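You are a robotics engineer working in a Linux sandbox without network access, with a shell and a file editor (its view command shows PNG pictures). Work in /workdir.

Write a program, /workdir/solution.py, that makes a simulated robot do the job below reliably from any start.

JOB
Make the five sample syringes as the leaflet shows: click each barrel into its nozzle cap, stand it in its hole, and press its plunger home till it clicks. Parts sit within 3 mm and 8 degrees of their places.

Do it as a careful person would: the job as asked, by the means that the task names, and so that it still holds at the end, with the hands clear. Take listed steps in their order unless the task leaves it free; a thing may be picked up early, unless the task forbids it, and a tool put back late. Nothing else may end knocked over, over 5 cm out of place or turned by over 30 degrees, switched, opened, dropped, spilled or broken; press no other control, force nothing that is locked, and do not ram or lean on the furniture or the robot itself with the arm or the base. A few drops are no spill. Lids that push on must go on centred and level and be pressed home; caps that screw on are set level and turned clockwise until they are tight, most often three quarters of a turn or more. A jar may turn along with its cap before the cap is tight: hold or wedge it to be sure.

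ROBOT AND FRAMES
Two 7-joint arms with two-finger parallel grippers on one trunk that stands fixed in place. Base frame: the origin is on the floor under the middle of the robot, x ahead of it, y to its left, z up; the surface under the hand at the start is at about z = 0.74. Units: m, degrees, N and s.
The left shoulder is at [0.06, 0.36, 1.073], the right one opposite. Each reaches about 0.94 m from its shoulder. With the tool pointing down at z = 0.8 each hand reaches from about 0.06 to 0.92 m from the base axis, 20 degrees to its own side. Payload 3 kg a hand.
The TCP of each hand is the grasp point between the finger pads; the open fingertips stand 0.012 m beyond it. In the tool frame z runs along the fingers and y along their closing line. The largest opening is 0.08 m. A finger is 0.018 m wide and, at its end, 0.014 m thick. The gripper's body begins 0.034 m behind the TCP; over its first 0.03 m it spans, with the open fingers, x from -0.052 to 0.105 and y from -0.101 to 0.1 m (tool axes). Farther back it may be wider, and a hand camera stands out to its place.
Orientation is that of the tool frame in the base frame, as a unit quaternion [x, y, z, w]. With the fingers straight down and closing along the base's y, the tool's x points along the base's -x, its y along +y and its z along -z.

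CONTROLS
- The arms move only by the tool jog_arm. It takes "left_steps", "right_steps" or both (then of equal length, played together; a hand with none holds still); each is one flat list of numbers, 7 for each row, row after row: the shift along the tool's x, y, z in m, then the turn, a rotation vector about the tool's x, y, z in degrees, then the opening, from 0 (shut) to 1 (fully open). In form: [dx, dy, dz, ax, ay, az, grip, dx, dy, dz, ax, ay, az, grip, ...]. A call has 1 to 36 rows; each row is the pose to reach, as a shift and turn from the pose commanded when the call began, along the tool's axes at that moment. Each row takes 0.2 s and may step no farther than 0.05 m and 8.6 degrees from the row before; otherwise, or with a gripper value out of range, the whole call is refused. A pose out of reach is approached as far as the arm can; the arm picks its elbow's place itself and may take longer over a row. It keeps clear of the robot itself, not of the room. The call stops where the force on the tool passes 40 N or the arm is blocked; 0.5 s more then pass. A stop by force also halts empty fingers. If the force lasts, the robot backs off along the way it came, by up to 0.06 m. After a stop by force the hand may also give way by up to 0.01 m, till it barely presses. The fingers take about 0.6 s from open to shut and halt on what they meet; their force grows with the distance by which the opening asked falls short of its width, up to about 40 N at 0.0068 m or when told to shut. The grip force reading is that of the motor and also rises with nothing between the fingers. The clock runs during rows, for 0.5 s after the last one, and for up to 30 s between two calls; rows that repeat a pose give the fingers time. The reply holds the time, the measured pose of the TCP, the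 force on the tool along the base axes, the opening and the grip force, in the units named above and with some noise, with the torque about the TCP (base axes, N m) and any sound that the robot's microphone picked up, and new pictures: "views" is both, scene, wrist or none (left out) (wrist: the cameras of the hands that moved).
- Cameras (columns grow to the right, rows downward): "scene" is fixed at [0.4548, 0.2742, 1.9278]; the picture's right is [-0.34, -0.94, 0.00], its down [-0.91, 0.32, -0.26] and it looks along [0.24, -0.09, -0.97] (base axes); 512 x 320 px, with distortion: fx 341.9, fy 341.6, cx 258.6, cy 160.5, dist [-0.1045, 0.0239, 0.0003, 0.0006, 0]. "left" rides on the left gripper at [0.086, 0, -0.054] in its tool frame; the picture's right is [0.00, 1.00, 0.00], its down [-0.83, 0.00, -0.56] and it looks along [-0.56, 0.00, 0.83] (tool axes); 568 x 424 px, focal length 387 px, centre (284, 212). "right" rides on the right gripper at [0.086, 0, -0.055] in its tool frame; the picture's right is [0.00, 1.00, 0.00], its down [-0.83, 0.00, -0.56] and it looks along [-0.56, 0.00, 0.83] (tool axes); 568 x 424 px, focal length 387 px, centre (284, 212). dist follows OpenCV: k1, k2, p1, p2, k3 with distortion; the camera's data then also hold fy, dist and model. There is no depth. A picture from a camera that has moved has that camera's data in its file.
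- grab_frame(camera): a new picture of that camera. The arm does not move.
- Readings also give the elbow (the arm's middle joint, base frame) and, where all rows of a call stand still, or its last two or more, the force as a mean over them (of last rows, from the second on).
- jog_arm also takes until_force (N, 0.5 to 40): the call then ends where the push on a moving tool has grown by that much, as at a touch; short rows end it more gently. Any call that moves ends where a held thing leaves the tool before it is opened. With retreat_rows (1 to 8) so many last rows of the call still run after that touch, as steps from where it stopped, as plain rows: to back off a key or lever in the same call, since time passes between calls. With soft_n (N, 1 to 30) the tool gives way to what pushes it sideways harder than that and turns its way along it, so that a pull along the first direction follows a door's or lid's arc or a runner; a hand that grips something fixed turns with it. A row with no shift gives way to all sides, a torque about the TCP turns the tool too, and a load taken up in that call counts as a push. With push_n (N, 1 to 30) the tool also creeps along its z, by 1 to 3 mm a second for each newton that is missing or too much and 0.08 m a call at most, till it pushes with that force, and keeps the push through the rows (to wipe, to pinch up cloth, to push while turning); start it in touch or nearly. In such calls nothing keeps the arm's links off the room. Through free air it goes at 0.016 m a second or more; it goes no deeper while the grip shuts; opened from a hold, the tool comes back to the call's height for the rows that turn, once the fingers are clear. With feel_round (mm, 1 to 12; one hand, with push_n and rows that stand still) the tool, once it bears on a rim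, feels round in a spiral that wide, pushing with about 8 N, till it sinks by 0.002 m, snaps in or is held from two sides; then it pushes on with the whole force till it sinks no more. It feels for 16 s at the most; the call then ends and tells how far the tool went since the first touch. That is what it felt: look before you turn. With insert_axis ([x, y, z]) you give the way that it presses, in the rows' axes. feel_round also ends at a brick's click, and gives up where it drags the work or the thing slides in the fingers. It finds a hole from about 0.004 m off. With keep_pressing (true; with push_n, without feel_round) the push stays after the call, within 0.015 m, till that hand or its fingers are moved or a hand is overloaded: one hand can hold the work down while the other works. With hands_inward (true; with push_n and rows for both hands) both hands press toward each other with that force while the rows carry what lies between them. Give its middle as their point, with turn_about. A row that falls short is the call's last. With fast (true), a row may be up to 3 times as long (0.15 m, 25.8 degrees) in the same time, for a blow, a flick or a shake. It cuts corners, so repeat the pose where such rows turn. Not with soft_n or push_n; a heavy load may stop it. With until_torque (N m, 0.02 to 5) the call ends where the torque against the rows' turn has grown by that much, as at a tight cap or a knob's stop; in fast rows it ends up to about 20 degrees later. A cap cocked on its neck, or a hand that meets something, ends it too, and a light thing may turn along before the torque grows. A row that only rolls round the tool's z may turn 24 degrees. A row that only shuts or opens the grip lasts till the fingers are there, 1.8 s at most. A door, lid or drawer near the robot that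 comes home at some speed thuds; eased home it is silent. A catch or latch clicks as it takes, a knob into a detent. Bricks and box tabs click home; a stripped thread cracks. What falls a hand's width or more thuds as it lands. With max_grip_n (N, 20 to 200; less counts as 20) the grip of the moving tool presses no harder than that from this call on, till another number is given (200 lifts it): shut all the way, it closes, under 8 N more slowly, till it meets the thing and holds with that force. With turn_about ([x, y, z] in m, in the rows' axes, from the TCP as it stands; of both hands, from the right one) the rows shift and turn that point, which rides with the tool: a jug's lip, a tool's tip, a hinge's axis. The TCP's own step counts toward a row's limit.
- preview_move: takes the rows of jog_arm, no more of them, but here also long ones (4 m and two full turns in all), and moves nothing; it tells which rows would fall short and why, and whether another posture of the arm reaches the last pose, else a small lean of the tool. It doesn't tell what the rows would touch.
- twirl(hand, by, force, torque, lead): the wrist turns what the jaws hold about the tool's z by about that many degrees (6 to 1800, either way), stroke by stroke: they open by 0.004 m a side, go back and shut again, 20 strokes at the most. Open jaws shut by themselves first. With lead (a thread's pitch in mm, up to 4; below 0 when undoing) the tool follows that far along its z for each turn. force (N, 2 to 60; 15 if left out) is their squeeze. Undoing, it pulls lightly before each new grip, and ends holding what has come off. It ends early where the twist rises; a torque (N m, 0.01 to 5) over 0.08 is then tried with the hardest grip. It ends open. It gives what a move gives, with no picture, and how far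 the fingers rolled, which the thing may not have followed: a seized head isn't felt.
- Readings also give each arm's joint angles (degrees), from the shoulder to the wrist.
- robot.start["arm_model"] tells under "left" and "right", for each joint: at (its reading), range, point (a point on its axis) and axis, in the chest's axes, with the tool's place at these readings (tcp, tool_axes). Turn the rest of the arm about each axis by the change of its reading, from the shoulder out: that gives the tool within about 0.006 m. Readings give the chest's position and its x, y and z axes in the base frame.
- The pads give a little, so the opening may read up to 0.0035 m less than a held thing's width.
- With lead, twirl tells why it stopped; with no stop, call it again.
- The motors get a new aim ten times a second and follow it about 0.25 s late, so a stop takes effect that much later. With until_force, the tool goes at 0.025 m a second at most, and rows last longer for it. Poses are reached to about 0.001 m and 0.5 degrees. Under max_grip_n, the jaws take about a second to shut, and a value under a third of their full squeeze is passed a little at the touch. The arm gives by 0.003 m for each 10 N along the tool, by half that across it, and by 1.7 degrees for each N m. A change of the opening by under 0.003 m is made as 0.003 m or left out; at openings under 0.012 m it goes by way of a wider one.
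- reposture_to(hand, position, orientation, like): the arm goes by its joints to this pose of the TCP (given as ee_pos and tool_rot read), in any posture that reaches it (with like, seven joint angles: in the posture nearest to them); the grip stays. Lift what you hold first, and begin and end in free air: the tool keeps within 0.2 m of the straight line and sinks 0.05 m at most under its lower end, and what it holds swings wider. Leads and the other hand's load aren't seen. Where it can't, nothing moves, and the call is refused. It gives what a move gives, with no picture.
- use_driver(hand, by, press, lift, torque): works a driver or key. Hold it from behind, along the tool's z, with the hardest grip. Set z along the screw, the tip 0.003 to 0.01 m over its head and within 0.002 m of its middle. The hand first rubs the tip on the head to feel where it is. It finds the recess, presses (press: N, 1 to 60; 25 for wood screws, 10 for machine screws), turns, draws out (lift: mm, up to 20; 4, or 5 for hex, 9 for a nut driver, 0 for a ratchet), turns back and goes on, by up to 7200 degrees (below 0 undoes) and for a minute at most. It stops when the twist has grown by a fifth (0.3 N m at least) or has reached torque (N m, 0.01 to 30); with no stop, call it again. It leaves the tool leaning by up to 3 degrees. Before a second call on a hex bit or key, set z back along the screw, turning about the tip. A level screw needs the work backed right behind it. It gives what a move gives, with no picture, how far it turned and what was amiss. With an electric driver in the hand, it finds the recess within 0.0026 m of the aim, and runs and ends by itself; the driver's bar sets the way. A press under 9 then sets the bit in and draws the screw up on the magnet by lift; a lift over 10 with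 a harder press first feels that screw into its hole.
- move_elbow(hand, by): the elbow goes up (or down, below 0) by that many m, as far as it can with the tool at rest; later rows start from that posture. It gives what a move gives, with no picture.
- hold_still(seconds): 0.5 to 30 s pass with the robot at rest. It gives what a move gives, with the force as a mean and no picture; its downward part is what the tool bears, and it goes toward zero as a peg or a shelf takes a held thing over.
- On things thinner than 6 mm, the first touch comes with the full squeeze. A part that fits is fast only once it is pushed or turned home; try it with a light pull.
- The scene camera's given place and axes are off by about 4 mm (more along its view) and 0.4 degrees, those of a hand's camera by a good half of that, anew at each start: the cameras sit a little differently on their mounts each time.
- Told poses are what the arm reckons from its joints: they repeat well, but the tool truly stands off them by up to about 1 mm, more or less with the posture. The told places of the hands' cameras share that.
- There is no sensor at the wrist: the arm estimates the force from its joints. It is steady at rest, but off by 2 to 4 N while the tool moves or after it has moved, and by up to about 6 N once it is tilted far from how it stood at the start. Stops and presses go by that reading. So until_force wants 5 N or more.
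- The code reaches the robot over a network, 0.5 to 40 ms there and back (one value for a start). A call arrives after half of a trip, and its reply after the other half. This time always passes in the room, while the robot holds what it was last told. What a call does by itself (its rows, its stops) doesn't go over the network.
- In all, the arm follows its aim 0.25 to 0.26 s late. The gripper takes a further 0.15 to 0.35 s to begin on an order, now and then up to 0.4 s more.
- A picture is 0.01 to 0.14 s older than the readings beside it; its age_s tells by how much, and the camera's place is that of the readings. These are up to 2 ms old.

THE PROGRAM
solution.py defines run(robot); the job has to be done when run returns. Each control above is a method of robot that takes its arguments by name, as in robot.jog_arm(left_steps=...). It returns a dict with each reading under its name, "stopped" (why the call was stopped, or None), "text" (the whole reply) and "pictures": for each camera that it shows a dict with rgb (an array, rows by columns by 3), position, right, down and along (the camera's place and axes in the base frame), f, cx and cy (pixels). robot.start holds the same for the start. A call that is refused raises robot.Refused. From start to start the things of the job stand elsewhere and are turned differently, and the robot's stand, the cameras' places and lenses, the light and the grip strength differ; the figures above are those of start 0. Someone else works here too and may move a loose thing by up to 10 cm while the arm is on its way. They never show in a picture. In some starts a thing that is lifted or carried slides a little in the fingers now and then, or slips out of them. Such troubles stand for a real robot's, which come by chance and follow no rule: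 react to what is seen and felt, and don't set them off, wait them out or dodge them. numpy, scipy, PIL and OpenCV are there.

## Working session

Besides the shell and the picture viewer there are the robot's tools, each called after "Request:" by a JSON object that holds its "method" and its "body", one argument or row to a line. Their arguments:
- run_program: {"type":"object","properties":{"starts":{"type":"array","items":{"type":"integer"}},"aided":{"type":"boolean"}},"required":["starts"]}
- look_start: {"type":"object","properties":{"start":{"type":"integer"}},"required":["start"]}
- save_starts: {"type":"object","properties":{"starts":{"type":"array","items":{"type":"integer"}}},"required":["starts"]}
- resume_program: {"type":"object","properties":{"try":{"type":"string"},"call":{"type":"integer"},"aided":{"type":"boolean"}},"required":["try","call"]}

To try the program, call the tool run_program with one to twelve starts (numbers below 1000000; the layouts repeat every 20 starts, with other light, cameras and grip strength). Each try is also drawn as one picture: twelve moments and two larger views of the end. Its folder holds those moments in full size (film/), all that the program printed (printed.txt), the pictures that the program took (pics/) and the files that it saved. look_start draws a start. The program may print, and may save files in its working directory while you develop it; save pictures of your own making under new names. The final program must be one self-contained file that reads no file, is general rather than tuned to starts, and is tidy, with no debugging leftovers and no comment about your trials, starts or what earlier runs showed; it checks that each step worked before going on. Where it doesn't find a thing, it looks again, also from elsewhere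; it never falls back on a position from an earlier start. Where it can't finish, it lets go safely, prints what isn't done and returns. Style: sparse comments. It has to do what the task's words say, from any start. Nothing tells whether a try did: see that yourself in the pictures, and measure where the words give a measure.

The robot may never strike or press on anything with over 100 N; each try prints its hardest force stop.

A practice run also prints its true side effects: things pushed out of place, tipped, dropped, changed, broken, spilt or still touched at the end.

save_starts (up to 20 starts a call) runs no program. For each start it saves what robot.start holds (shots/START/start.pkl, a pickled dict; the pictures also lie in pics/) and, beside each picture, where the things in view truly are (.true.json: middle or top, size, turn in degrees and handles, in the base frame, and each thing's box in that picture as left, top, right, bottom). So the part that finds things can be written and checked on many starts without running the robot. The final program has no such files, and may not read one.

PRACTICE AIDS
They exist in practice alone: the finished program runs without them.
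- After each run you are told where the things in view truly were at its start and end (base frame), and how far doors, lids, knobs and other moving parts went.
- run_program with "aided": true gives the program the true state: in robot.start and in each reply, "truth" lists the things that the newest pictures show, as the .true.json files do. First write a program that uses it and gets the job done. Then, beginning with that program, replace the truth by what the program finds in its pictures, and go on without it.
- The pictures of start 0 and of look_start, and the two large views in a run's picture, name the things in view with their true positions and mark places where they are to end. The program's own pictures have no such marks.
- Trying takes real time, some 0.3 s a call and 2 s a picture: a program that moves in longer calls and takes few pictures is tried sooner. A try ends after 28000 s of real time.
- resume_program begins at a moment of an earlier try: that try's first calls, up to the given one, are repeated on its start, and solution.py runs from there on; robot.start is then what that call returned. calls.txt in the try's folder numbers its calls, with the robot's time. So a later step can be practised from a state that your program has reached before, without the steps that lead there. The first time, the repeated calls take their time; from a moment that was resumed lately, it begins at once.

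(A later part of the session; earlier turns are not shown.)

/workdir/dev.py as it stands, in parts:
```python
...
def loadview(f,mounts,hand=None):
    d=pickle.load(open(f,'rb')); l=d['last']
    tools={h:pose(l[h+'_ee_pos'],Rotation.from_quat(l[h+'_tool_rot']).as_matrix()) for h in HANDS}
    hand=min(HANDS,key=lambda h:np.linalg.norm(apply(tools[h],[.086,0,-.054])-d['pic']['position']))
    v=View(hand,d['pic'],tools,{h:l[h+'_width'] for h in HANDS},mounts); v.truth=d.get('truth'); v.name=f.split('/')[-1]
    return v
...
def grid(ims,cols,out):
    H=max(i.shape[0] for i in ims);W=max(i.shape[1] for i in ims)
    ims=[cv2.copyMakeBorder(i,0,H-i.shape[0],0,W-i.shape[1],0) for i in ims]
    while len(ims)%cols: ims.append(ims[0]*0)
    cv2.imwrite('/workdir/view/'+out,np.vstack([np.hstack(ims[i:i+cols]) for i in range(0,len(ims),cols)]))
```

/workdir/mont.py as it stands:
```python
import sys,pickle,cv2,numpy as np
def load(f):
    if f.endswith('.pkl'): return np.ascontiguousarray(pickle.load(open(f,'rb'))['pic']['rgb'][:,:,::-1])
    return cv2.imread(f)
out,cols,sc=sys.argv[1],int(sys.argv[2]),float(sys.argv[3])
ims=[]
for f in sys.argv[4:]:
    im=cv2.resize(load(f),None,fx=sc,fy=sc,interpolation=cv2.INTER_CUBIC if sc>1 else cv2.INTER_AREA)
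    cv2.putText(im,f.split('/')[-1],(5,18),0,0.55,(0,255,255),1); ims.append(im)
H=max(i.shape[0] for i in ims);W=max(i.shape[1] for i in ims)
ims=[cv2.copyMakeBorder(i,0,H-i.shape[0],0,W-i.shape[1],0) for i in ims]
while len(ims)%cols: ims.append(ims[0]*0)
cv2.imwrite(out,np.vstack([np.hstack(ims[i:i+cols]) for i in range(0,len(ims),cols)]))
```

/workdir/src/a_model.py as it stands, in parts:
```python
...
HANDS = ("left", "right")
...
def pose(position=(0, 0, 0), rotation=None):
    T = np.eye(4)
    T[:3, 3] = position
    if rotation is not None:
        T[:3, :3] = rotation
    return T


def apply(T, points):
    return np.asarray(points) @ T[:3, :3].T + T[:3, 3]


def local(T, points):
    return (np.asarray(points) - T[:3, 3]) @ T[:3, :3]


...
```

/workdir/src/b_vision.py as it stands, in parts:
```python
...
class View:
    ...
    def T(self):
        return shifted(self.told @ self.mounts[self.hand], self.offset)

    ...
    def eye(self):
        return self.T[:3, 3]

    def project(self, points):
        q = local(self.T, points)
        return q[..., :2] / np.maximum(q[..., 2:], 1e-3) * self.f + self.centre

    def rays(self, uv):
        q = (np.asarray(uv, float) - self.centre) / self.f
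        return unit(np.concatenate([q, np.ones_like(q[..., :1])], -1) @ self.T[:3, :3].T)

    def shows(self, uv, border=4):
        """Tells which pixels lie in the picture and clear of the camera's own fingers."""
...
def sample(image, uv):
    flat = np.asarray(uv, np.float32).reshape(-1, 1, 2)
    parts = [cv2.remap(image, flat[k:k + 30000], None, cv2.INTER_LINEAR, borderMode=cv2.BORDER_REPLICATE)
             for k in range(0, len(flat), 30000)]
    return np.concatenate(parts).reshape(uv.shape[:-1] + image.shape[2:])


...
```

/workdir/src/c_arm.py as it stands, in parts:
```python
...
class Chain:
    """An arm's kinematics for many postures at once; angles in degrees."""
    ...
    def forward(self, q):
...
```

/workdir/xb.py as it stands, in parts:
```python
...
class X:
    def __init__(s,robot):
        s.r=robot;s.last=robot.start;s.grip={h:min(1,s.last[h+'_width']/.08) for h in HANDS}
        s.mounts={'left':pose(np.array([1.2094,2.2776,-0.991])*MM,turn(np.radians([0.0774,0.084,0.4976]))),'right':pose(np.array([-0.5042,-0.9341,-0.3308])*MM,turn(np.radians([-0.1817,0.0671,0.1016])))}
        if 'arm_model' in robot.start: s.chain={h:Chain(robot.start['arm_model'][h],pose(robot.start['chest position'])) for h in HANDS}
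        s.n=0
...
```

Request:
{"method": "run_program", "body": {
  "starts": [4,6,7,11,13,14,15,16,18,19],
  "aided": true
}}

```text
start 4: the program ran to its end; ended at 65 s after 51 calls; force stops 0; side effects: none; picture: runs/008_start4/film.png
truly, at the start (base frame, m): nozzle cap middle [0.564, -0.174, 0.753], turned 66.0 degrees; nozzle cap middle [0.671, 0.078, 0.753], turned -66.0 degrees; nozzle cap middle [0.808, -0.033, 0.753], turned 68.0 degrees; nozzle cap middle [0.679, 0.306, 0.753], turned -131.0 degrees; nozzle cap middle [0.677, 0.124, 0.753], turned -179.0 degrees; five millilitre barrel middle [0.885, 0.423, 0.749], turned 171.0 degrees; plunger middle [0.81, -0.14, 0.779], turned 55.0 degrees; ten millilitre barrel middle [0.55, 0.183, 0.751], turned 155.0 degrees; plunger middle [0.68, -0.443, 0.8], turned -90.0 degrees; twenty millilitre barrel middle [0.64, 0.157, 0.753], turned -110.0 degrees; plunger middle [0.616, -0.427, 0.795], turned 83.0 degrees; thirty millilitre barrel middle [0.63, 0.51, 0.755], turned 8.0 degrees; plunger middle [0.599, -0.245, 0.799], turned -176.0 degrees; sixty millilitre barrel middle [0.678, 0.276, 0.757], turned -130.0 degrees; plunger middle [0.675, -0.068, 0.808], turned 106.0 degrees; cap holder middle [0.6, 0.0, 0.749], turned -90.0 degrees
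truly, at the end (base frame, m): nozzle cap middle [0.671, 0.078, 0.753], turned -66.0 degrees; nozzle cap middle [0.679, 0.306, 0.753], turned -131.0 degrees; five millilitre barrel middle [0.885, 0.423, 0.749], turned 171.0 degrees; plunger middle [0.81, -0.14, 0.779], turned 55.0 degrees; ten millilitre barrel middle [0.55, 0.183, 0.751], turned 155.0 degrees; plunger middle [0.68, -0.443, 0.8], turned -90.0 degrees; twenty millilitre barrel middle [0.64, 0.157, 0.753], turned -110.0 degrees; plunger middle [0.616, -0.427, 0.795], turned 83.0 degrees; thirty millilitre barrel middle [0.63, 0.51, 0.755], turned 8.0 degrees; plunger middle [0.599, -0.245, 0.799], turned -176.0 degrees; sixty millilitre barrel middle [0.678, 0.276, 0.757], turned -130.0 degrees; plunger middle [0.675, -0.068, 0.808], turned 106.0 degrees

start 6: the program ran to its end; ended at 68 s after 51 calls; force stops 0; side effects: none; picture: runs/008_start6/film.png
truly, at the start (base frame, m): nozzle cap middle [0.659, -0.1, 0.753], turned -72.0 degrees; nozzle cap middle [0.562, -0.238, 0.753], turned 156.0 degrees; nozzle cap middle [0.664, 0.116, 0.753], turned -34.0 degrees; nozzle cap middle [0.625, -0.175, 0.753], turned -21.0 degrees; nozzle cap middle [0.742, 0.231, 0.753], turned -85.0 degrees; five millilitre barrel middle [0.613, 0.238, 0.749], turned 138.0 degrees; plunger middle [0.851, -0.202, 0.779], turned 48.0 degrees; ten millilitre barrel middle [0.568, 0.332, 0.751], turned -3.0 degrees; plunger middle [0.69, -0.423, 0.8], turned -88.0 degrees; twenty millilitre barrel middle [0.812, 0.215, 0.753], turned 180.0 degrees; plunger middle [0.85, -0.48, 0.795], turned -60.0 degrees; plunger middle [0.567, -0.484, 0.799], turned 38.0 degrees; sixty millilitre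 barrel middle [0.678, 0.004, 0.758], turned -178.0 degrees; plunger middle [0.577, -0.313, 0.808], turned -49.0 degrees; plunger holder middle [0.686, -0.315, 0.757], turned -88.0 degrees; cap holder middle [0.6, 0.0, 0.749], turned -90.0 degrees
truly, at the end (base frame, m): nozzle cap middle [0.562, -0.238, 0.753], turned 156.0 degrees; nozzle cap middle [0.664, 0.116, 0.753], turned -34.0 degrees; nozzle cap middle [0.625, -0.175, 0.753], turned -21.0 degrees; nozzle cap middle [0.742, 0.231, 0.753], turned -85.0 degrees; five millilitre barrel middle [0.613, 0.238, 0.749], turned 138.0 degrees; plunger middle [0.851, -0.202, 0.779], turned 48.0 degrees; ten millilitre barrel middle [0.568, 0.332, 0.751], turned -3.0 degrees; plunger middle [0.69, -0.423, 0.8], turned -88.0 degrees; twenty millilitre barrel middle [0.812, 0.215, 0.753], turned 180.0 degrees; plunger middle [0.85, -0.48, 0.795], turned -60.0 degrees; thirty millilitre barrel middle [0.71, 0.526, 0.755], turned 125.0 degrees; plunger middle [0.567, -0.484, 0.799], turned 38.0 degrees; sixty millilitre barrel middle [0.678, 0.004, 0.758], turned -178.0 degrees; plunger middle [0.577, -0.313, 0.808], turned -49.0 degrees

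start 7: the program ran to its end; ended at 68 s after 51 calls; force stops 0; side effects: none; picture: runs/008_start7/film.png
truly, at the start (base frame, m): nozzle cap middle [0.623, 0.167, 0.753], turned 96.0 degrees; nozzle cap middle [0.661, 0.034, 0.753], turned -113.0 degrees; nozzle cap middle [0.795, -0.022, 0.753], turned 75.0 degrees; five millilitre barrel middle [0.769, 0.125, 0.749], turned -144.0 degrees; plunger middle [0.749, -0.5, 0.779], turned 97.0 degrees; ten millilitre barrel middle [0.848, 0.382, 0.751], turned 173.0 degrees; plunger middle [0.674, -0.474, 0.8], turned -94.0 degrees; twenty millilitre barrel middle [0.602, 0.453, 0.753], turned 114.0 degrees; plunger middle [0.624, -0.549, 0.795], turned -13.0 degrees; thirty millilitre barrel middle [0.812, 0.209, 0.755], turned -157.0 degrees; plunger middle [0.575, -0.481, 0.799], turned 120.0 degrees; sixty millilitre barrel middle [0.566, 0.164, 0.757], turned -176.0 degrees; plunger middle [0.559, -0.275, 0.808], turned -81.0 degrees; barrel holder middle [0.68, 0.285, 0.758], turned -90.0 degrees; plunger holder middle [0.681, -0.366, 0.757], turned -94.0 degrees; cap holder middle [0.6, -0.05, 0.749], turned -90.0 degrees
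truly, at the end (base frame, m): five millilitre barrel middle [0.769, 0.125, 0.749], turned -144.0 degrees; plunger middle [0.749, -0.5, 0.779], turned 97.0 degrees; ten millilitre barrel middle [0.848, 0.382, 0.751], turned 173.0 degrees; plunger middle [0.674, -0.474, 0.8], turned -94.0 degrees; twenty millilitre barrel middle [0.602, 0.453, 0.753], turned 114.0 degrees; plunger middle [0.624, -0.549, 0.795], turned -13.0 degrees; thirty millilitre barrel middle [0.812, 0.209, 0.755], turned -157.0 degrees; plunger middle [0.575, -0.481, 0.799], turned 120.0 degrees; sixty millilitre barrel middle [0.566, 0.164, 0.757], turned -176.0 degrees; plunger middle [0.559, -0.275, 0.808], turned -81.0 degrees

start 11: the program ran to its end; ended at 60 s after 51 calls; force stops 1, the hardest at 40 N; side effects: none; picture: runs/008_start11/film.png
truly, at the start (base frame, m): nozzle cap middle [0.616, 0.348, 0.753], turned -115.0 degrees; nozzle cap middle [0.53, 0.221, 0.753], turned 78.0 degrees; nozzle cap middle [0.682, 0.023, 0.753], turned 56.0 degrees; nozzle cap middle [0.725, 0.34, 0.748], turned 178.0 degrees; nozzle cap middle [0.64, 0.013, 0.753], turned -4.0 degrees; five millilitre barrel middle [0.57, 0.35, 0.749], turned 7.0 degrees; plunger middle [0.642, -0.414, 0.779], turned 77.0 degrees; ten millilitre barrel middle [0.587, 0.395, 0.751], turned 69.0 degrees; plunger middle [0.668, -0.299, 0.8], turned -70.0 degrees; twenty millilitre barrel middle [0.787, 0.152, 0.753], turned -158.0 degrees; plunger middle [0.68, 0.135, 0.795], turned -7.0 degrees; thirty millilitre barrel middle [0.802, 0.569, 0.755], turned 167.0 degrees; plunger middle [0.82, -0.389, 0.799], turned 138.0 degrees; sixty millilitre barrel middle [0.768, 0.426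, 0.757], turned 173.0 degrees; plunger middle [0.841, -0.187, 0.808], turned -130.0 degrees; plunger holder middle [0.632, -0.197, 0.757], turned -70.0 degrees
truly, at the end (base frame, m): nozzle cap middle [0.616, 0.348, 0.753], turned -115.0 degrees; nozzle cap middle [0.53, 0.221, 0.753], turned 78.0 degrees; nozzle cap middle [0.682, 0.023, 0.753], turned 56.0 degrees; nozzle cap middle [0.64, 0.013, 0.753], turned -4.0 degrees; five millilitre barrel middle [0.57, 0.35, 0.749], turned 7.0 degrees; plunger middle [0.642, -0.414, 0.779], turned 77.0 degrees; ten millilitre barrel middle [0.587, 0.395, 0.751], turned 69.0 degrees; plunger middle [0.668, -0.299, 0.8], turned -70.0 degrees; twenty millilitre barrel middle [0.787, 0.152, 0.753], turned -158.0 degrees; plunger middle [0.68, 0.135, 0.795], turned -7.0 degrees; thirty millilitre barrel middle [0.802, 0.569, 0.755], turned 167.0 degrees; plunger middle [0.82, -0.389, 0.799], turned 138.0 degrees; sixty millilitre barrel middle [0.768, 0.426, 0.757], turned 173.0 degrees; plunger middle [0.841, -0.187, 0.808], turned -130.0 degrees; barrel holder middle [0.68, 0.485, 0.758], turned -90.0 degrees

start 13: the program ran to its end; ended at 61 s after 51 calls; force stops 1, the hardest at 40 N; side effects: none; picture: runs/008_start13/film.png
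truly, at the start (base frame, m): nozzle cap middle [0.658, -0.043, 0.753], turned -103.0 degrees; nozzle cap middle [0.586, 0.113, 0.753], turned 97.0 degrees; nozzle cap middle [0.605, 0.076, 0.753], turned -107.0 degrees; nozzle cap middle [0.645, 0.318, 0.753], turned 96.0 degrees; five millilitre barrel middle [0.724, 0.135, 0.749], turned 162.0 degrees; plunger middle [0.614, -0.034, 0.779], turned 165.0 degrees; ten millilitre barrel middle [0.624, 0.442, 0.751], turned -138.0 degrees; plunger middle [0.715, -0.258, 0.8], turned -90.0 degrees; twenty millilitre barrel middle [0.635, 0.502, 0.753], turned -157.0 degrees; plunger middle [0.825, 0.084, 0.795], turned -49.0 degrees; thirty millilitre barrel middle [0.811, 0.527, 0.755], turned -38.0 degrees; plunger middle [0.836, -0.342, 0.799], turned 96.0 degrees; sixty millilitre barrel middle [0.746, 0.683, 0.757], turned 41.0 degrees; plunger middle [0.863, -0.252, 0.808], turned -115.0 degrees; plunger holder middle [0.716, -0.15, 0.757], turned -90.0 degrees; cap holder middle [0.65, 0.15, 0.749], turned -90.0 degrees
truly, at the end (base frame, m): nozzle cap middle [0.586, 0.113, 0.753], turned 97.0 degrees; nozzle cap middle [0.605, 0.076, 0.753], turned -107.0 degrees; nozzle cap middle [0.645, 0.318, 0.753], turned 96.0 degrees; five millilitre barrel middle [0.724, 0.135, 0.749], turned 162.0 degrees; plunger middle [0.614, -0.034, 0.779], turned 165.0 degrees; ten millilitre barrel middle [0.624, 0.442, 0.751], turned -138.0 degrees; plunger middle [0.715, -0.258, 0.8], turned -90.0 degrees; twenty millilitre barrel middle [0.635, 0.502, 0.753], turned -157.0 degrees; plunger middle [0.825, 0.084, 0.795], turned -49.0 degrees; thirty millilitre barrel middle [0.811, 0.527, 0.755], turned -38.0 degrees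; plunger middle [0.836, -0.342, 0.799], turned 96.0 degrees; sixty millilitre barrel middle [0.746, 0.683, 0.757], turned 41.0 degrees; plunger middle [0.863, -0.252, 0.808], turned -115.0 degrees; barrel holder middle [0.73, 0.485, 0.758], turned -90.0 degrees

start 14: the program ran to its end; ended at 63 s after 51 calls; force stops 0; side effects: none; picture: runs/008_start14/film.png
truly, at the start (base frame, m): nozzle cap middle [0.723, 0.154, 0.753], turned 15.0 degrees; nozzle cap middle [0.709, 0.037, 0.753], turned 40.0 degrees; nozzle cap middle [0.593, 0.42, 0.753], turned -47.0 degrees; nozzle cap middle [0.71, 0.259, 0.753], turned -89.0 degrees; nozzle cap middle [0.581, 0.073, 0.753], turned 132.0 degrees; five millilitre barrel middle [0.649, 0.477, 0.749], turned 51.0 degrees; plunger middle [0.698, -0.209, 0.779], turned 79.0 degrees; ten millilitre barrel middle [0.687, 0.579, 0.751], turned -69.0 degrees; plunger middle [0.864, -0.345, 0.8], turned -64.0 degrees; twenty millilitre barrel middle [0.834, 0.531, 0.753], turned -156.0 degrees; plunger middle [0.661, -0.082, 0.795], turned -173.0 degrees; thirty millilitre barrel middle [0.664, 0.371, 0.755], turned -173.0 degrees; plunger middle [0.714, -0.424, 0.799], turned 4.0 degrees; sixty millilitre barrel middle [0.631, 0.535, 0.758], turned -120.0 degrees; plunger middle [0.627, -0.305, 0.808], turned -43.0 degrees; barrel holder middle [0.73, 0.435, 0.758], turned -90.0 degrees
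truly, at the end (base frame, m): nozzle cap middle [0.709, 0.037, 0.753], turned 40.0 degrees; nozzle cap middle [0.593, 0.42, 0.753], turned -47.0 degrees; nozzle cap middle [0.71, 0.259, 0.753], turned -89.0 degrees; nozzle cap middle [0.581, 0.073, 0.753], turned 132.0 degrees; five millilitre barrel middle [0.649, 0.477, 0.749], turned 51.0 degrees; plunger middle [0.698, -0.209, 0.779], turned 79.0 degrees; ten millilitre barrel middle [0.687, 0.579, 0.751], turned -69.0 degrees; plunger middle [0.864, -0.345, 0.8], turned -64.0 degrees; twenty millilitre barrel middle [0.834, 0.531, 0.753], turned -156.0 degrees; plunger middle [0.661, -0.082, 0.795], turned -173.0 degrees; thirty millilitre barrel middle [0.664, 0.371, 0.755], turned -173.0 degrees; plunger middle [0.714, -0.424, 0.799], turned 4.0 degrees; sixty millilitre barrel middle [0.631, 0.535, 0.758], turned -120.0 degrees; plunger middle [0.627, -0.305, 0.808], turned -43.0 degrees

start 15: the program ran to its end; ended at 66 s after 51 calls; force stops 0; side effects: none; picture: runs/008_start15/film.png
truly, at the start (base frame, m): nozzle cap middle [0.628, 0.046, 0.753], turned 52.0 degrees; nozzle cap middle [0.721, 0.011, 0.753], turned -97.0 degrees; nozzle cap middle [0.588, -0.242, 0.753], turned 64.0 degrees; nozzle cap middle [0.605, 0.108, 0.753], turned 23.0 degrees; nozzle cap middle [0.713, -0.052, 0.753], turned 20.0 degrees; five millilitre barrel middle [0.625, 0.189, 0.749], turned -40.0 degrees; plunger middle [0.683, -0.352, 0.779], turned -98.0 degrees; ten millilitre barrel middle [0.699, 0.236, 0.751], turned 5.0 degrees; plunger middle [0.797, -0.564, 0.8], turned -110.0 degrees; twenty millilitre barrel middle [0.816, 0.379, 0.753], turned 23.0 degrees; plunger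 middle [0.64, -0.625, 0.795], turned 138.0 degrees; thirty millilitre barrel middle [0.751, 0.101, 0.755], turned -98.0 degrees; plunger middle [0.902, -0.21, 0.799], turned -85.0 degrees; sixty millilitre barrel middle [0.665, 0.43, 0.757], turned 135.0 degrees; plunger middle [0.715, -0.296, 0.808], turned 17.0 degrees; barrel holder middle [0.832, 0.136, 0.758], turned -64.0 degrees
truly, at the end (base frame, m): nozzle cap middle [0.628, 0.046, 0.753], turned 52.0 degrees; nozzle cap middle [0.588, -0.242, 0.753], turned 64.0 degrees; nozzle cap middle [0.605, 0.108, 0.753], turned 23.0 degrees; five millilitre barrel middle [0.625, 0.189, 0.749], turned -40.0 degrees; plunger middle [0.683, -0.352, 0.779], turned -98.0 degrees; plunger middle [0.797, -0.564, 0.8], turned -110.0 degrees; twenty millilitre barrel middle [0.816, 0.379, 0.753], turned 23.0 degrees; plunger middle [0.64, -0.625, 0.795], turned 138.0 degrees; sixty millilitre barrel middle [0.665, 0.43, 0.757], turned 135.0 degrees; plunger middle [0.715, -0.296, 0.808], turned 17.0 degrees

start 16: the program ran to its end; ended at 69 s after 51 calls; force stops 0; side effects: none; picture: runs/008_start16/film.png
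truly, at the start (base frame, m): nozzle cap middle [0.57, 0.303, 0.753], turned 149.0 degrees; nozzle cap middle [0.639, -0.229, 0.753], turned 46.0 degrees; nozzle cap middle [0.657, 0.123, 0.747], turned -122.0 degrees; nozzle cap middle [0.827, 0.137, 0.753], turned -47.0 degrees; nozzle cap middle [0.66, 0.058, 0.753], turned 96.0 degrees; five millilitre barrel middle [0.783, -0.003, 0.749], turned -147.0 degrees; ten millilitre barrel middle [0.672, 0.161, 0.751], turned 179.0 degrees; plunger middle [0.776, -0.322, 0.8], turned -98.0 degrees; twenty millilitre barrel middle [0.746, 0.329, 0.753], turned -15.0 degrees; plunger middle [0.55, -0.319, 0.795], turned -22.0 degrees; thirty millilitre barrel middle [0.59, 0.237, 0.755], turned 129.0 degrees; plunger middle [0.703, -0.14, 0.799], turned -75.0 degrees; sixty millilitre barrel middle [0.826, 0.262, 0.757], turned -172.0 degrees; plunger middle [0.628, -0.408, 0.808], turned -129.0 degrees; plunger holder middle [0.792, -0.215, 0.757], turned -98.0 degrees; cap holder middle [0.6, 0.05, 0.749], turned -90.0 degrees
truly, at the end (base frame, m): nozzle cap middle [0.57, 0.303, 0.753], turned 149.0 degrees; nozzle cap middle [0.639, -0.229, 0.753], turned 46.0 degrees; nozzle cap middle [0.657, 0.123, 0.747], turned -122.0 degrees; nozzle cap middle [0.827, 0.137, 0.753], turned -47.0 degrees; nozzle cap middle [0.66, 0.058, 0.753], turned 96.0 degrees; five millilitre barrel middle [0.783, -0.003, 0.749], turned -147.0 degrees; plunger middle [0.533, -0.089, 0.779], turned -153.0 degrees; ten millilitre barrel middle [0.672, 0.161, 0.751], turned 179.0 degrees; plunger middle [0.776, -0.322, 0.8], turned -98.0 degrees; twenty millilitre barrel middle [0.746, 0.329, 0.753], turned -15.0 degrees; plunger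 middle [0.55, -0.319, 0.795], turned -22.0 degrees; thirty millilitre barrel middle [0.59, 0.237, 0.755], turned 129.0 degrees; plunger middle [0.703, -0.14, 0.799], turned -75.0 degrees; sixty millilitre barrel middle [0.826, 0.262, 0.757], turned -172.0 degrees; plunger middle [0.628, -0.408, 0.808], turned -129.0 degrees; barrel holder middle [0.68, 0.385, 0.758], turned -90.0 degrees

start 18: the program ran to its end; ended at 63 s after 51 calls; force stops 1, the hardest at 40 N; side effects: none; picture: runs/008_start18/film.png
truly, at the start (base frame, m): nozzle cap middle [0.544, 0.393, 0.753], turned -123.0 degrees; nozzle cap middle [0.558, -0.205, 0.753], turned -47.0 degrees; nozzle cap middle [0.673, 0.038, 0.753], turned -168.0 degrees; nozzle cap middle [0.672, 0.262, 0.753], turned -145.0 degrees; nozzle cap middle [0.537, 0.056, 0.753], turned -135.0 degrees; five millilitre barrel middle [0.752, 0.326, 0.749], turned 96.0 degrees; plunger middle [0.754, -0.193, 0.779], turned -124.0 degrees; ten millilitre barrel middle [0.758, 0.367, 0.751], turned 122.0 degrees; plunger middle [0.68, -0.293, 0.8], turned -90.0 degrees; twenty millilitre barrel middle [0.734, 0.416, 0.761], turned 95.0 degrees; plunger middle [0.55, -0.024, 0.795], turned 85.0 degrees; thirty millilitre barrel middle [0.754, 0.495, 0.755], turned -4.0 degrees; plunger middle [0.613, -0.237, 0.799], turned -164.0 degrees; sixty millilitre barrel middle [0.782, 0.645, 0.757], turned 28.0 degrees; plunger middle [0.829, -0.12, 0.808], turned -146.0 degrees; plunger holder middle [0.68, -0.185, 0.757], turned -90.0 degrees
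truly, at the end (base frame, m): nozzle cap middle [0.544, 0.393, 0.753], turned -123.0 degrees; five millilitre barrel middle [0.752, 0.326, 0.749], turned 96.0 degrees; plunger middle [0.754, -0.193, 0.779], turned -124.0 degrees; ten millilitre barrel middle [0.758, 0.367, 0.751], turned 122.0 degrees; plunger middle [0.68, -0.293, 0.8], turned -90.0 degrees; twenty millilitre barrel middle [0.734, 0.416, 0.761], turned 95.0 degrees; thirty millilitre barrel middle [0.754, 0.495, 0.755], turned -4.0 degrees; plunger middle [0.613, -0.237, 0.799], turned -164.0 degrees; sixty millilitre barrel middle [0.782, 0.645, 0.757], turned 28.0 degrees; plunger middle [0.829, -0.12, 0.808], turned -146.0 degrees; barrel holder middle [0.63, 0.507, 0.758], turned -80.0 degrees

start 19: the program ran to its end; ended at 66 s after 51 calls; force stops 0; side effects: none; picture: runs/008_start19/film.png
truly, at the start (base frame, m): nozzle cap middle [0.777, -0.15, 0.753], turned -111.0 degrees; nozzle cap middle [0.684, -0.106, 0.753], turned 117.0 degrees; nozzle cap middle [0.726, 0.141, 0.753], turned -106.0 degrees; nozzle cap middle [0.632, 0.401, 0.753], turned 66.0 degrees; nozzle cap middle [0.609, 0.231, 0.753], turned -118.0 degrees; five millilitre barrel middle [0.744, 0.067, 0.779], turned -165.0 degrees; plunger middle [0.608, -0.173, 0.779], turned 21.0 degrees; ten millilitre barrel middle [0.667, 0.393, 0.766], turned -131.0 degrees; plunger middle [0.691, -0.386, 0.8], turned -90.0 degrees; twenty millilitre barrel middle [0.672, 0.263, 0.753], turned 23.0 degrees; plunger middle [0.832, -0.21, 0.795], turned -101.0 degrees; thirty millilitre barrel middle [0.653, 0.58, 0.755], turned 174.0 degrees; plunger middle [0.622, -0.275, 0.799], turned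 153.0 degrees; sixty millilitre barrel middle [0.82, 0.323, 0.757], turned -1.0 degrees; plunger middle [0.725, -0.054, 0.808], turned 98.0 degrees; plunger holder middle [0.69, -0.278, 0.757], turned -90.0 degrees
truly, at the end (base frame, m): nozzle cap middle [0.777, -0.15, 0.753], turned -111.0 degrees; nozzle cap middle [0.609, 0.231, 0.753], turned -118.0 degrees; five millilitre barrel middle [0.744, 0.067, 0.779], turned -165.0 degrees; plunger middle [0.608, -0.173, 0.779], turned 21.0 degrees; ten millilitre barrel middle [0.667, 0.393, 0.766], turned -131.0 degrees; plunger middle [0.691, -0.386, 0.8], turned -90.0 degrees; twenty millilitre barrel middle [0.672, 0.263, 0.753], turned 23.0 degrees; plunger middle [0.832, -0.21, 0.795], turned -101.0 degrees; thirty millilitre barrel middle [0.653, 0.58, 0.755], turned 174.0 degrees; plunger middle [0.622, -0.275, 0.799], turned 153.0 degrees; sixty millilitre barrel middle [0.82, 0.323, 0.757], turned -1.0 degrees; plunger middle [0.725, -0.054, 0.808], turned 98.0 degrees
```

```bash
cd /workdir; python mont.py view/m.png 5 0.68 runs/008_start{4,6,7,11,13,14,15,16,18,19}/s{04,12}.pkl
```

```text
(no output)
```

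View /workdir/view/m.png

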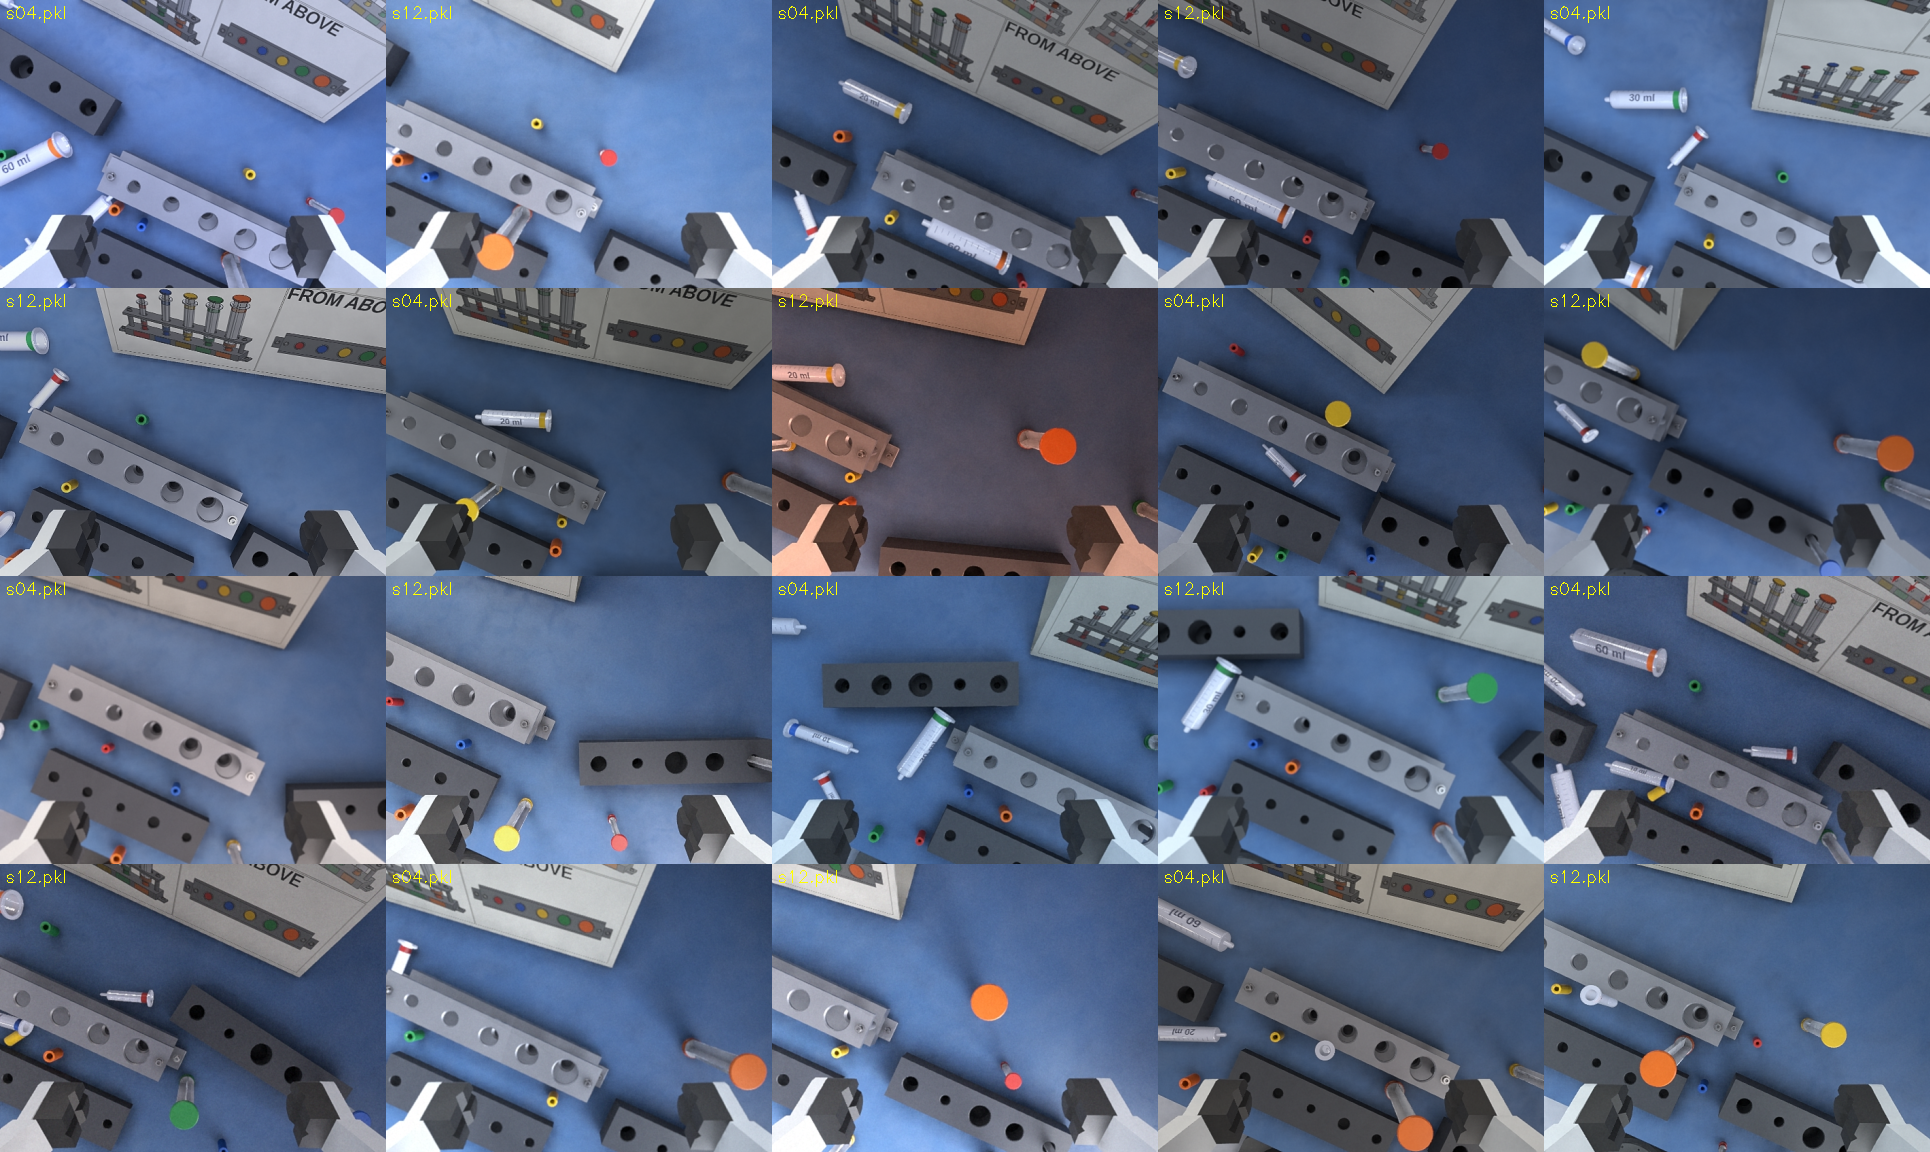

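```bash
cd /workdir; head -c 600 runs/008_start11/calls.txt; echo; grep -il stop runs/008_start1[138]/calls.txt; cat > t1.py <<'E'
from dev import *
for s in (11,13,18):
    for n in range(16):
        l=pickle.load(open(f'runs/008_start{s}/s{n:02d}.pkl','rb'))['last']
        if n in(0,7,8,9,14,15): print(s,n,l['clock'],l['left_ee_pos'],l['right_ee_pos'],l['right_elbow'],l['right_ft_force'])
E
python t1.py; python mont.py view/m.png 4 0.8 runs/008_start{11,13,18}/s{08,15}.pkl shots/{11,13,18}/pics/000_scene.png runs/008_start{11,13,18}/s00.pkl
```

```text
1 1.6 s reposture_to
2 4.4 s reposture_to
3 5.4 s hold_still
4 5.4 s grab_frame
5 7.3 s reposture_to
6 8.3 s hold_still
7 8.3 s grab_frame
8 9.6 s reposture_to
9 10.6 s hold_still
10 10.6 s grab_frame
11 11.9 s reposture_to
12 12.9 s hold_still
13 12.9 s grab_frame
14 17.5 s reposture_to
15 18.5 s hold_still
16 18.5 s grab_frame
17 19.8 s reposture_to
18 20.8 s hold_still
19 20.8 s grab_frame
20 22.0 s reposture_to
21 23.0 s hold_still
22 23.0 s grab_frame
23 24.3 s reposture_to
24 25.3 s hold_still
25 25.3 s grab_frame
26 29.3 s reposture_to
27 31.6 s reposture_to
28 32.6 s hold_still
29 32.6
11 0 5.4 [0.6165, 0.5983, 1.0494] [0.4502, -0.5498, 1.0999] [0.0241, -0.3511, 1.397] [-0.7, -1.1, -2.8]
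11 7 25.3 [0.7835, 0.5875, 1.0482] [0.4495, -0.5501, 1.1001] [0.0241, -0.3511, 1.397] [-0.2, -1.0, -2.2]
11 8 32.6 [0.4498, 0.5498, 1.1001] [0.6165, -0.5597, 1.0491] [0.255, -0.4147, 1.3288] [-0.7, -0.9, -0.6]
11 9 35.4 [0.4498, 0.55, 1.1] [0.6165, -0.4214, 1.0491] [0.238, -0.3731, 1.347] [1.9, -1.3, 0.8]
11 14 52.5 [0.4501, 0.55, 1.0999] [0.7832, -0.4321, 1.0482] [0.236, -0.5049, 1.3069] [1.1, -0.7, -2.1]
11 15 57.9 [0.4501, 0.5497, 1.0999] [0.7614, -0.5953, 1.0113] [0.2581, -0.4729, 1.3069] [-0.5, -1.1, -0.9]
13 0 6.0 [0.6162, 0.5998, 1.0491] [0.4507, -0.5491, 1.0997] [0.025, -0.3501, 1.3979] [-2.0, 1.0, -0.4]
13 7 25.7 [0.7836, 0.5877, 1.0484] [0.4509, -0.5494, 1.1] [0.025, -0.3499, 1.3979] [-0.8, 1.2, -0.3]
13 8 33.5 [0.4503, 0.5498, 1.1004] [0.616, -0.5597, 1.0489] [0.254, -0.415, 1.3299] [0.8, 0.5, -0.7]
13 9 36.3 [0.4503, 0.5495, 1.1001] [0.6159, -0.4207, 1.0489] [0.2379, -0.373, 1.3471] [0.0, -0.3, -0.5]
13 14 53.5 [0.45, 0.5497, 1.1002] [0.7831, -0.4327, 1.0481] [0.2361, -0.506, 1.3059] [0.0, 3.5, -0.5]
13 15 59.0 [0.4498, 0.5497, 1.1002] [0.7612, -0.5963, 1.0106] [0.259, -0.4728, 1.3049] [0.6, 0.5, 1.4]
18 0 6.2 [0.6166, 0.5997, 1.0492] [0.4511, -0.5495, 1.1003] [0.0251, -0.3511, 1.3981] [0.4, 0.2, 0.0]
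18 7 26.9 [0.7831, 0.5879, 1.048] [0.4509, -0.5498, 1.0998] [0.0251, -0.3511, 1.3981] [0.4, 1.0, -0.9]
18 8 34.8 [0.4504, 0.5498, 1.0998] [0.6158, -0.5607, 1.049] [0.2539, -0.415, 1.3299] [0.9, 0.7, 0.8]
18 9 37.7 [0.4501, 0.55, 1.0997] [0.6163, -0.4216, 1.049] [0.2369, -0.374, 1.3469] [-0.9, 0.5, 0.1]
18 14 55.0 [0.4506, 0.5498, 1.0996] [0.7836, -0.4328, 1.048] [0.236, -0.5049, 1.306] [1.3, 0.2, -0.4]
18 15 60.7 [0.4505, 0.5498, 1.0996] [0.7631, -0.5932, 1.0131] [0.26, -0.47, 1.306] [0.9, 1.9, 1.0]
```

View /workdir/view/m.png

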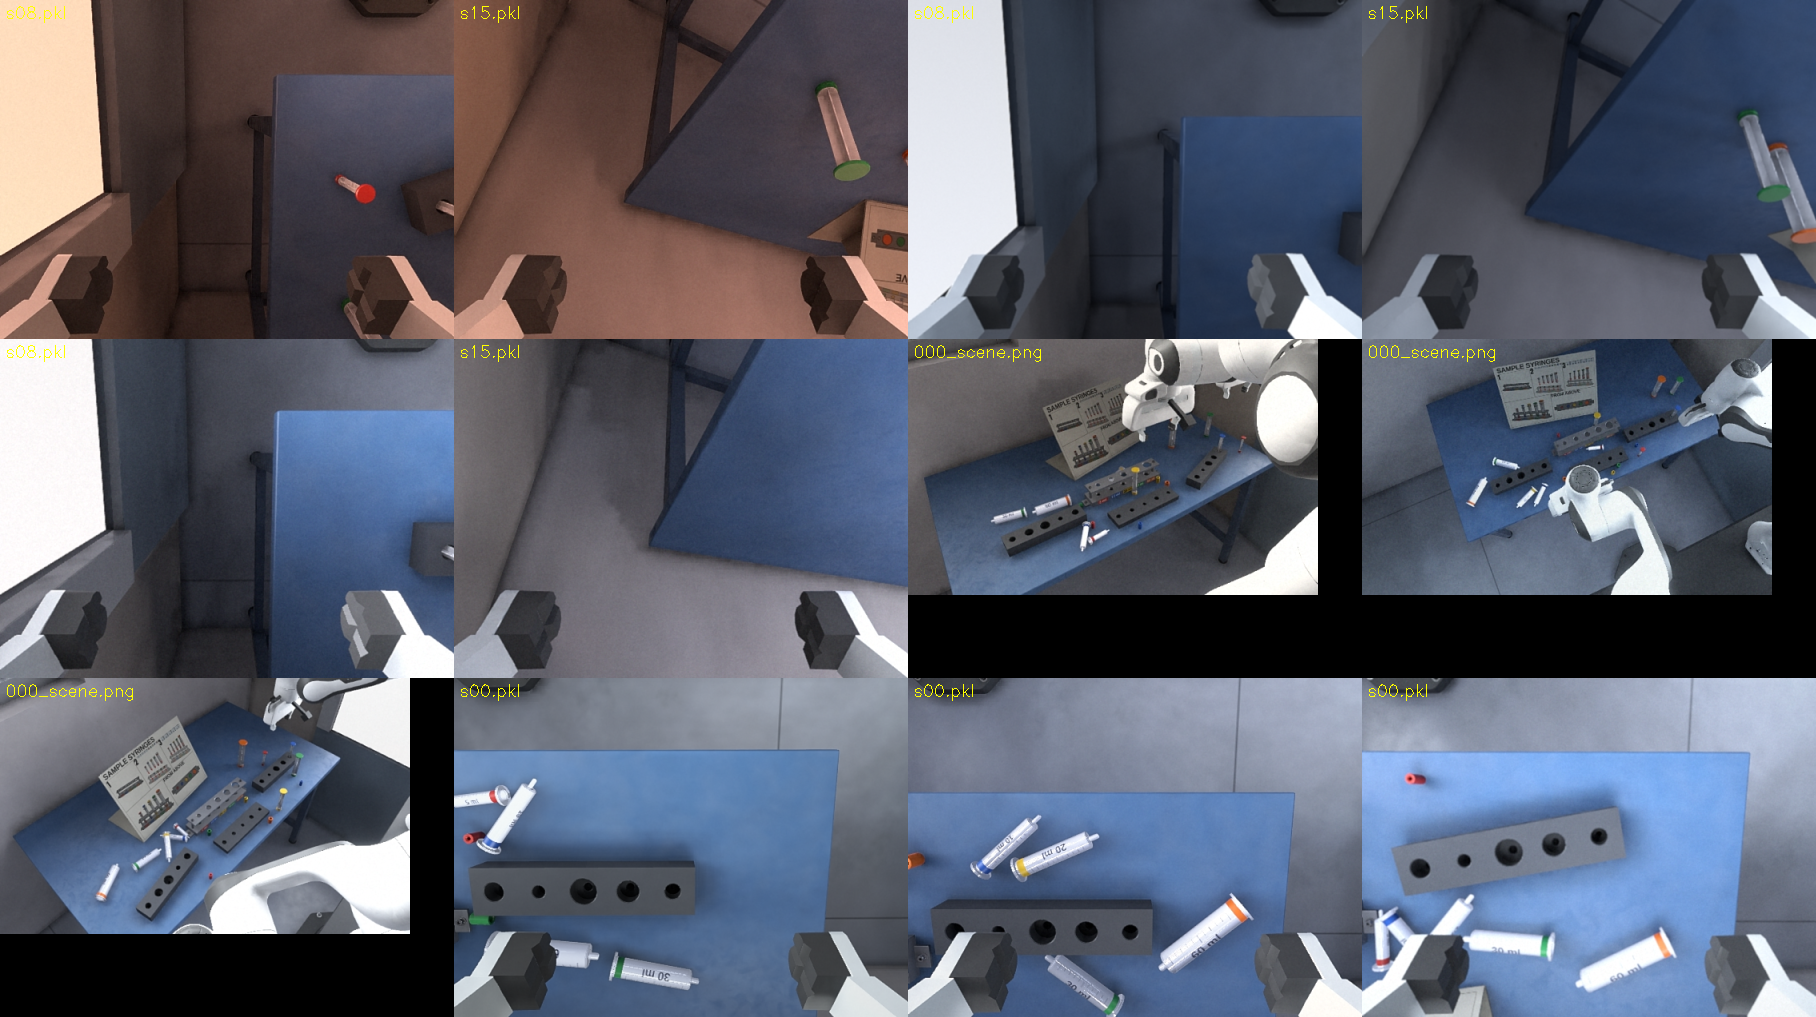

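```bash
cd /workdir; cat > t1.py <<'E'
from dev import *
m={h:np.eye(4) for h in HANDS}
def ortho(V,z,x0=.4,x1=1.3,y0=-.9,y1=.9,res=.002):
    X,Y=np.meshgrid(np.arange(x1,x0,-res),np.arange(y1,y0,-res),indexing='ij'); P=np.dstack([X,Y,0*X+z]); out=np.zeros(P.shape,np.uint8); best=np.full(X.shape,9.)
    for v in V:
        uv=v.project(P); d=np.linalg.norm(P-v.eye,axis=-1); k=v.shows(uv)&(d<best)&(local(v.T,P)[...,2]>0); out[k]=sample(v.rgb,uv)[k]; best[k]=d[k]
    out=np.ascontiguousarray(out[...,::-1])
    for x in np.arange(x0,x1,.1): cv2.putText(out,'%.1f_'%x,(0,int((x1-x)/res)),0,.4,(0,255,255))
    for y in np.arange(y0,y1,.1): cv2.putText(out,'|%.1f'%y,(int((y1-y)/res),12),0,.4,(0,255,255))
    return out
V=[loadview(f'runs/008_start13/s{n:02d}.pkl',m) for n in range(16)]
v=V[8]
for uv in([234,60],[234,125],[228,330]): r=v.rays(uv); print(v.eye+r*(0-v.eye[2])/r[2])
st=pickle.load(open('shots/13/start.pkl','rb')); C=Chain(st['arm_model']['right'],pose(st['chest position']))
l=pickle.load(open(f'runs/008_start13/s15.pkl','rb'))['last']; T,p,a=C.forward(l['right_joint angles']); print(l['right_joint angles'],T,p[0,3:], apply(T[0],[[.11,0,-.06],[0,.1,-.07],[0,-.1,-.07]]))
V2=[loadview(f'runs/008_start15/s{n:02d}.pkl',m) for n in range(16)]
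grid([ortho(V,.74),ortho(V2,.74),cv2.imread('runs/008_start13/film.png')[200:600,:900],np.hstack([V[8].rgb[:,:450,::-1],V[9].rgb[:,:450,::-1]])],2,'m.png')
E
python t1.py
```

```text
[ 0.331 -0.702  0.   ]
[ 0.508  -0.7058  0.    ]
[ 1.1386 -0.7381  0.    ]
[-36.1, 30.5, 18.4, 91.5, 7.3, 43.4, -54.2] [[[-0.8172 -0.4638  0.3422  0.7621]
  [-0.4478  0.8847  0.1297 -0.5956]
  [-0.3629 -0.0472 -0.9306  1.0114]
  [ 0.      0.      0.      1.    ]]] [[ 0.2596 -0.4731  1.3055]
 [ 0.616  -0.5824  1.1821]
 [ 0.616  -0.5824  1.1821]
 [ 0.7279 -0.6086  1.1045]] [[ 0.6516 -0.6527  1.0274]
 [ 0.6917 -0.5162  1.0719]
 [ 0.7845 -0.6932  1.0813]]
```

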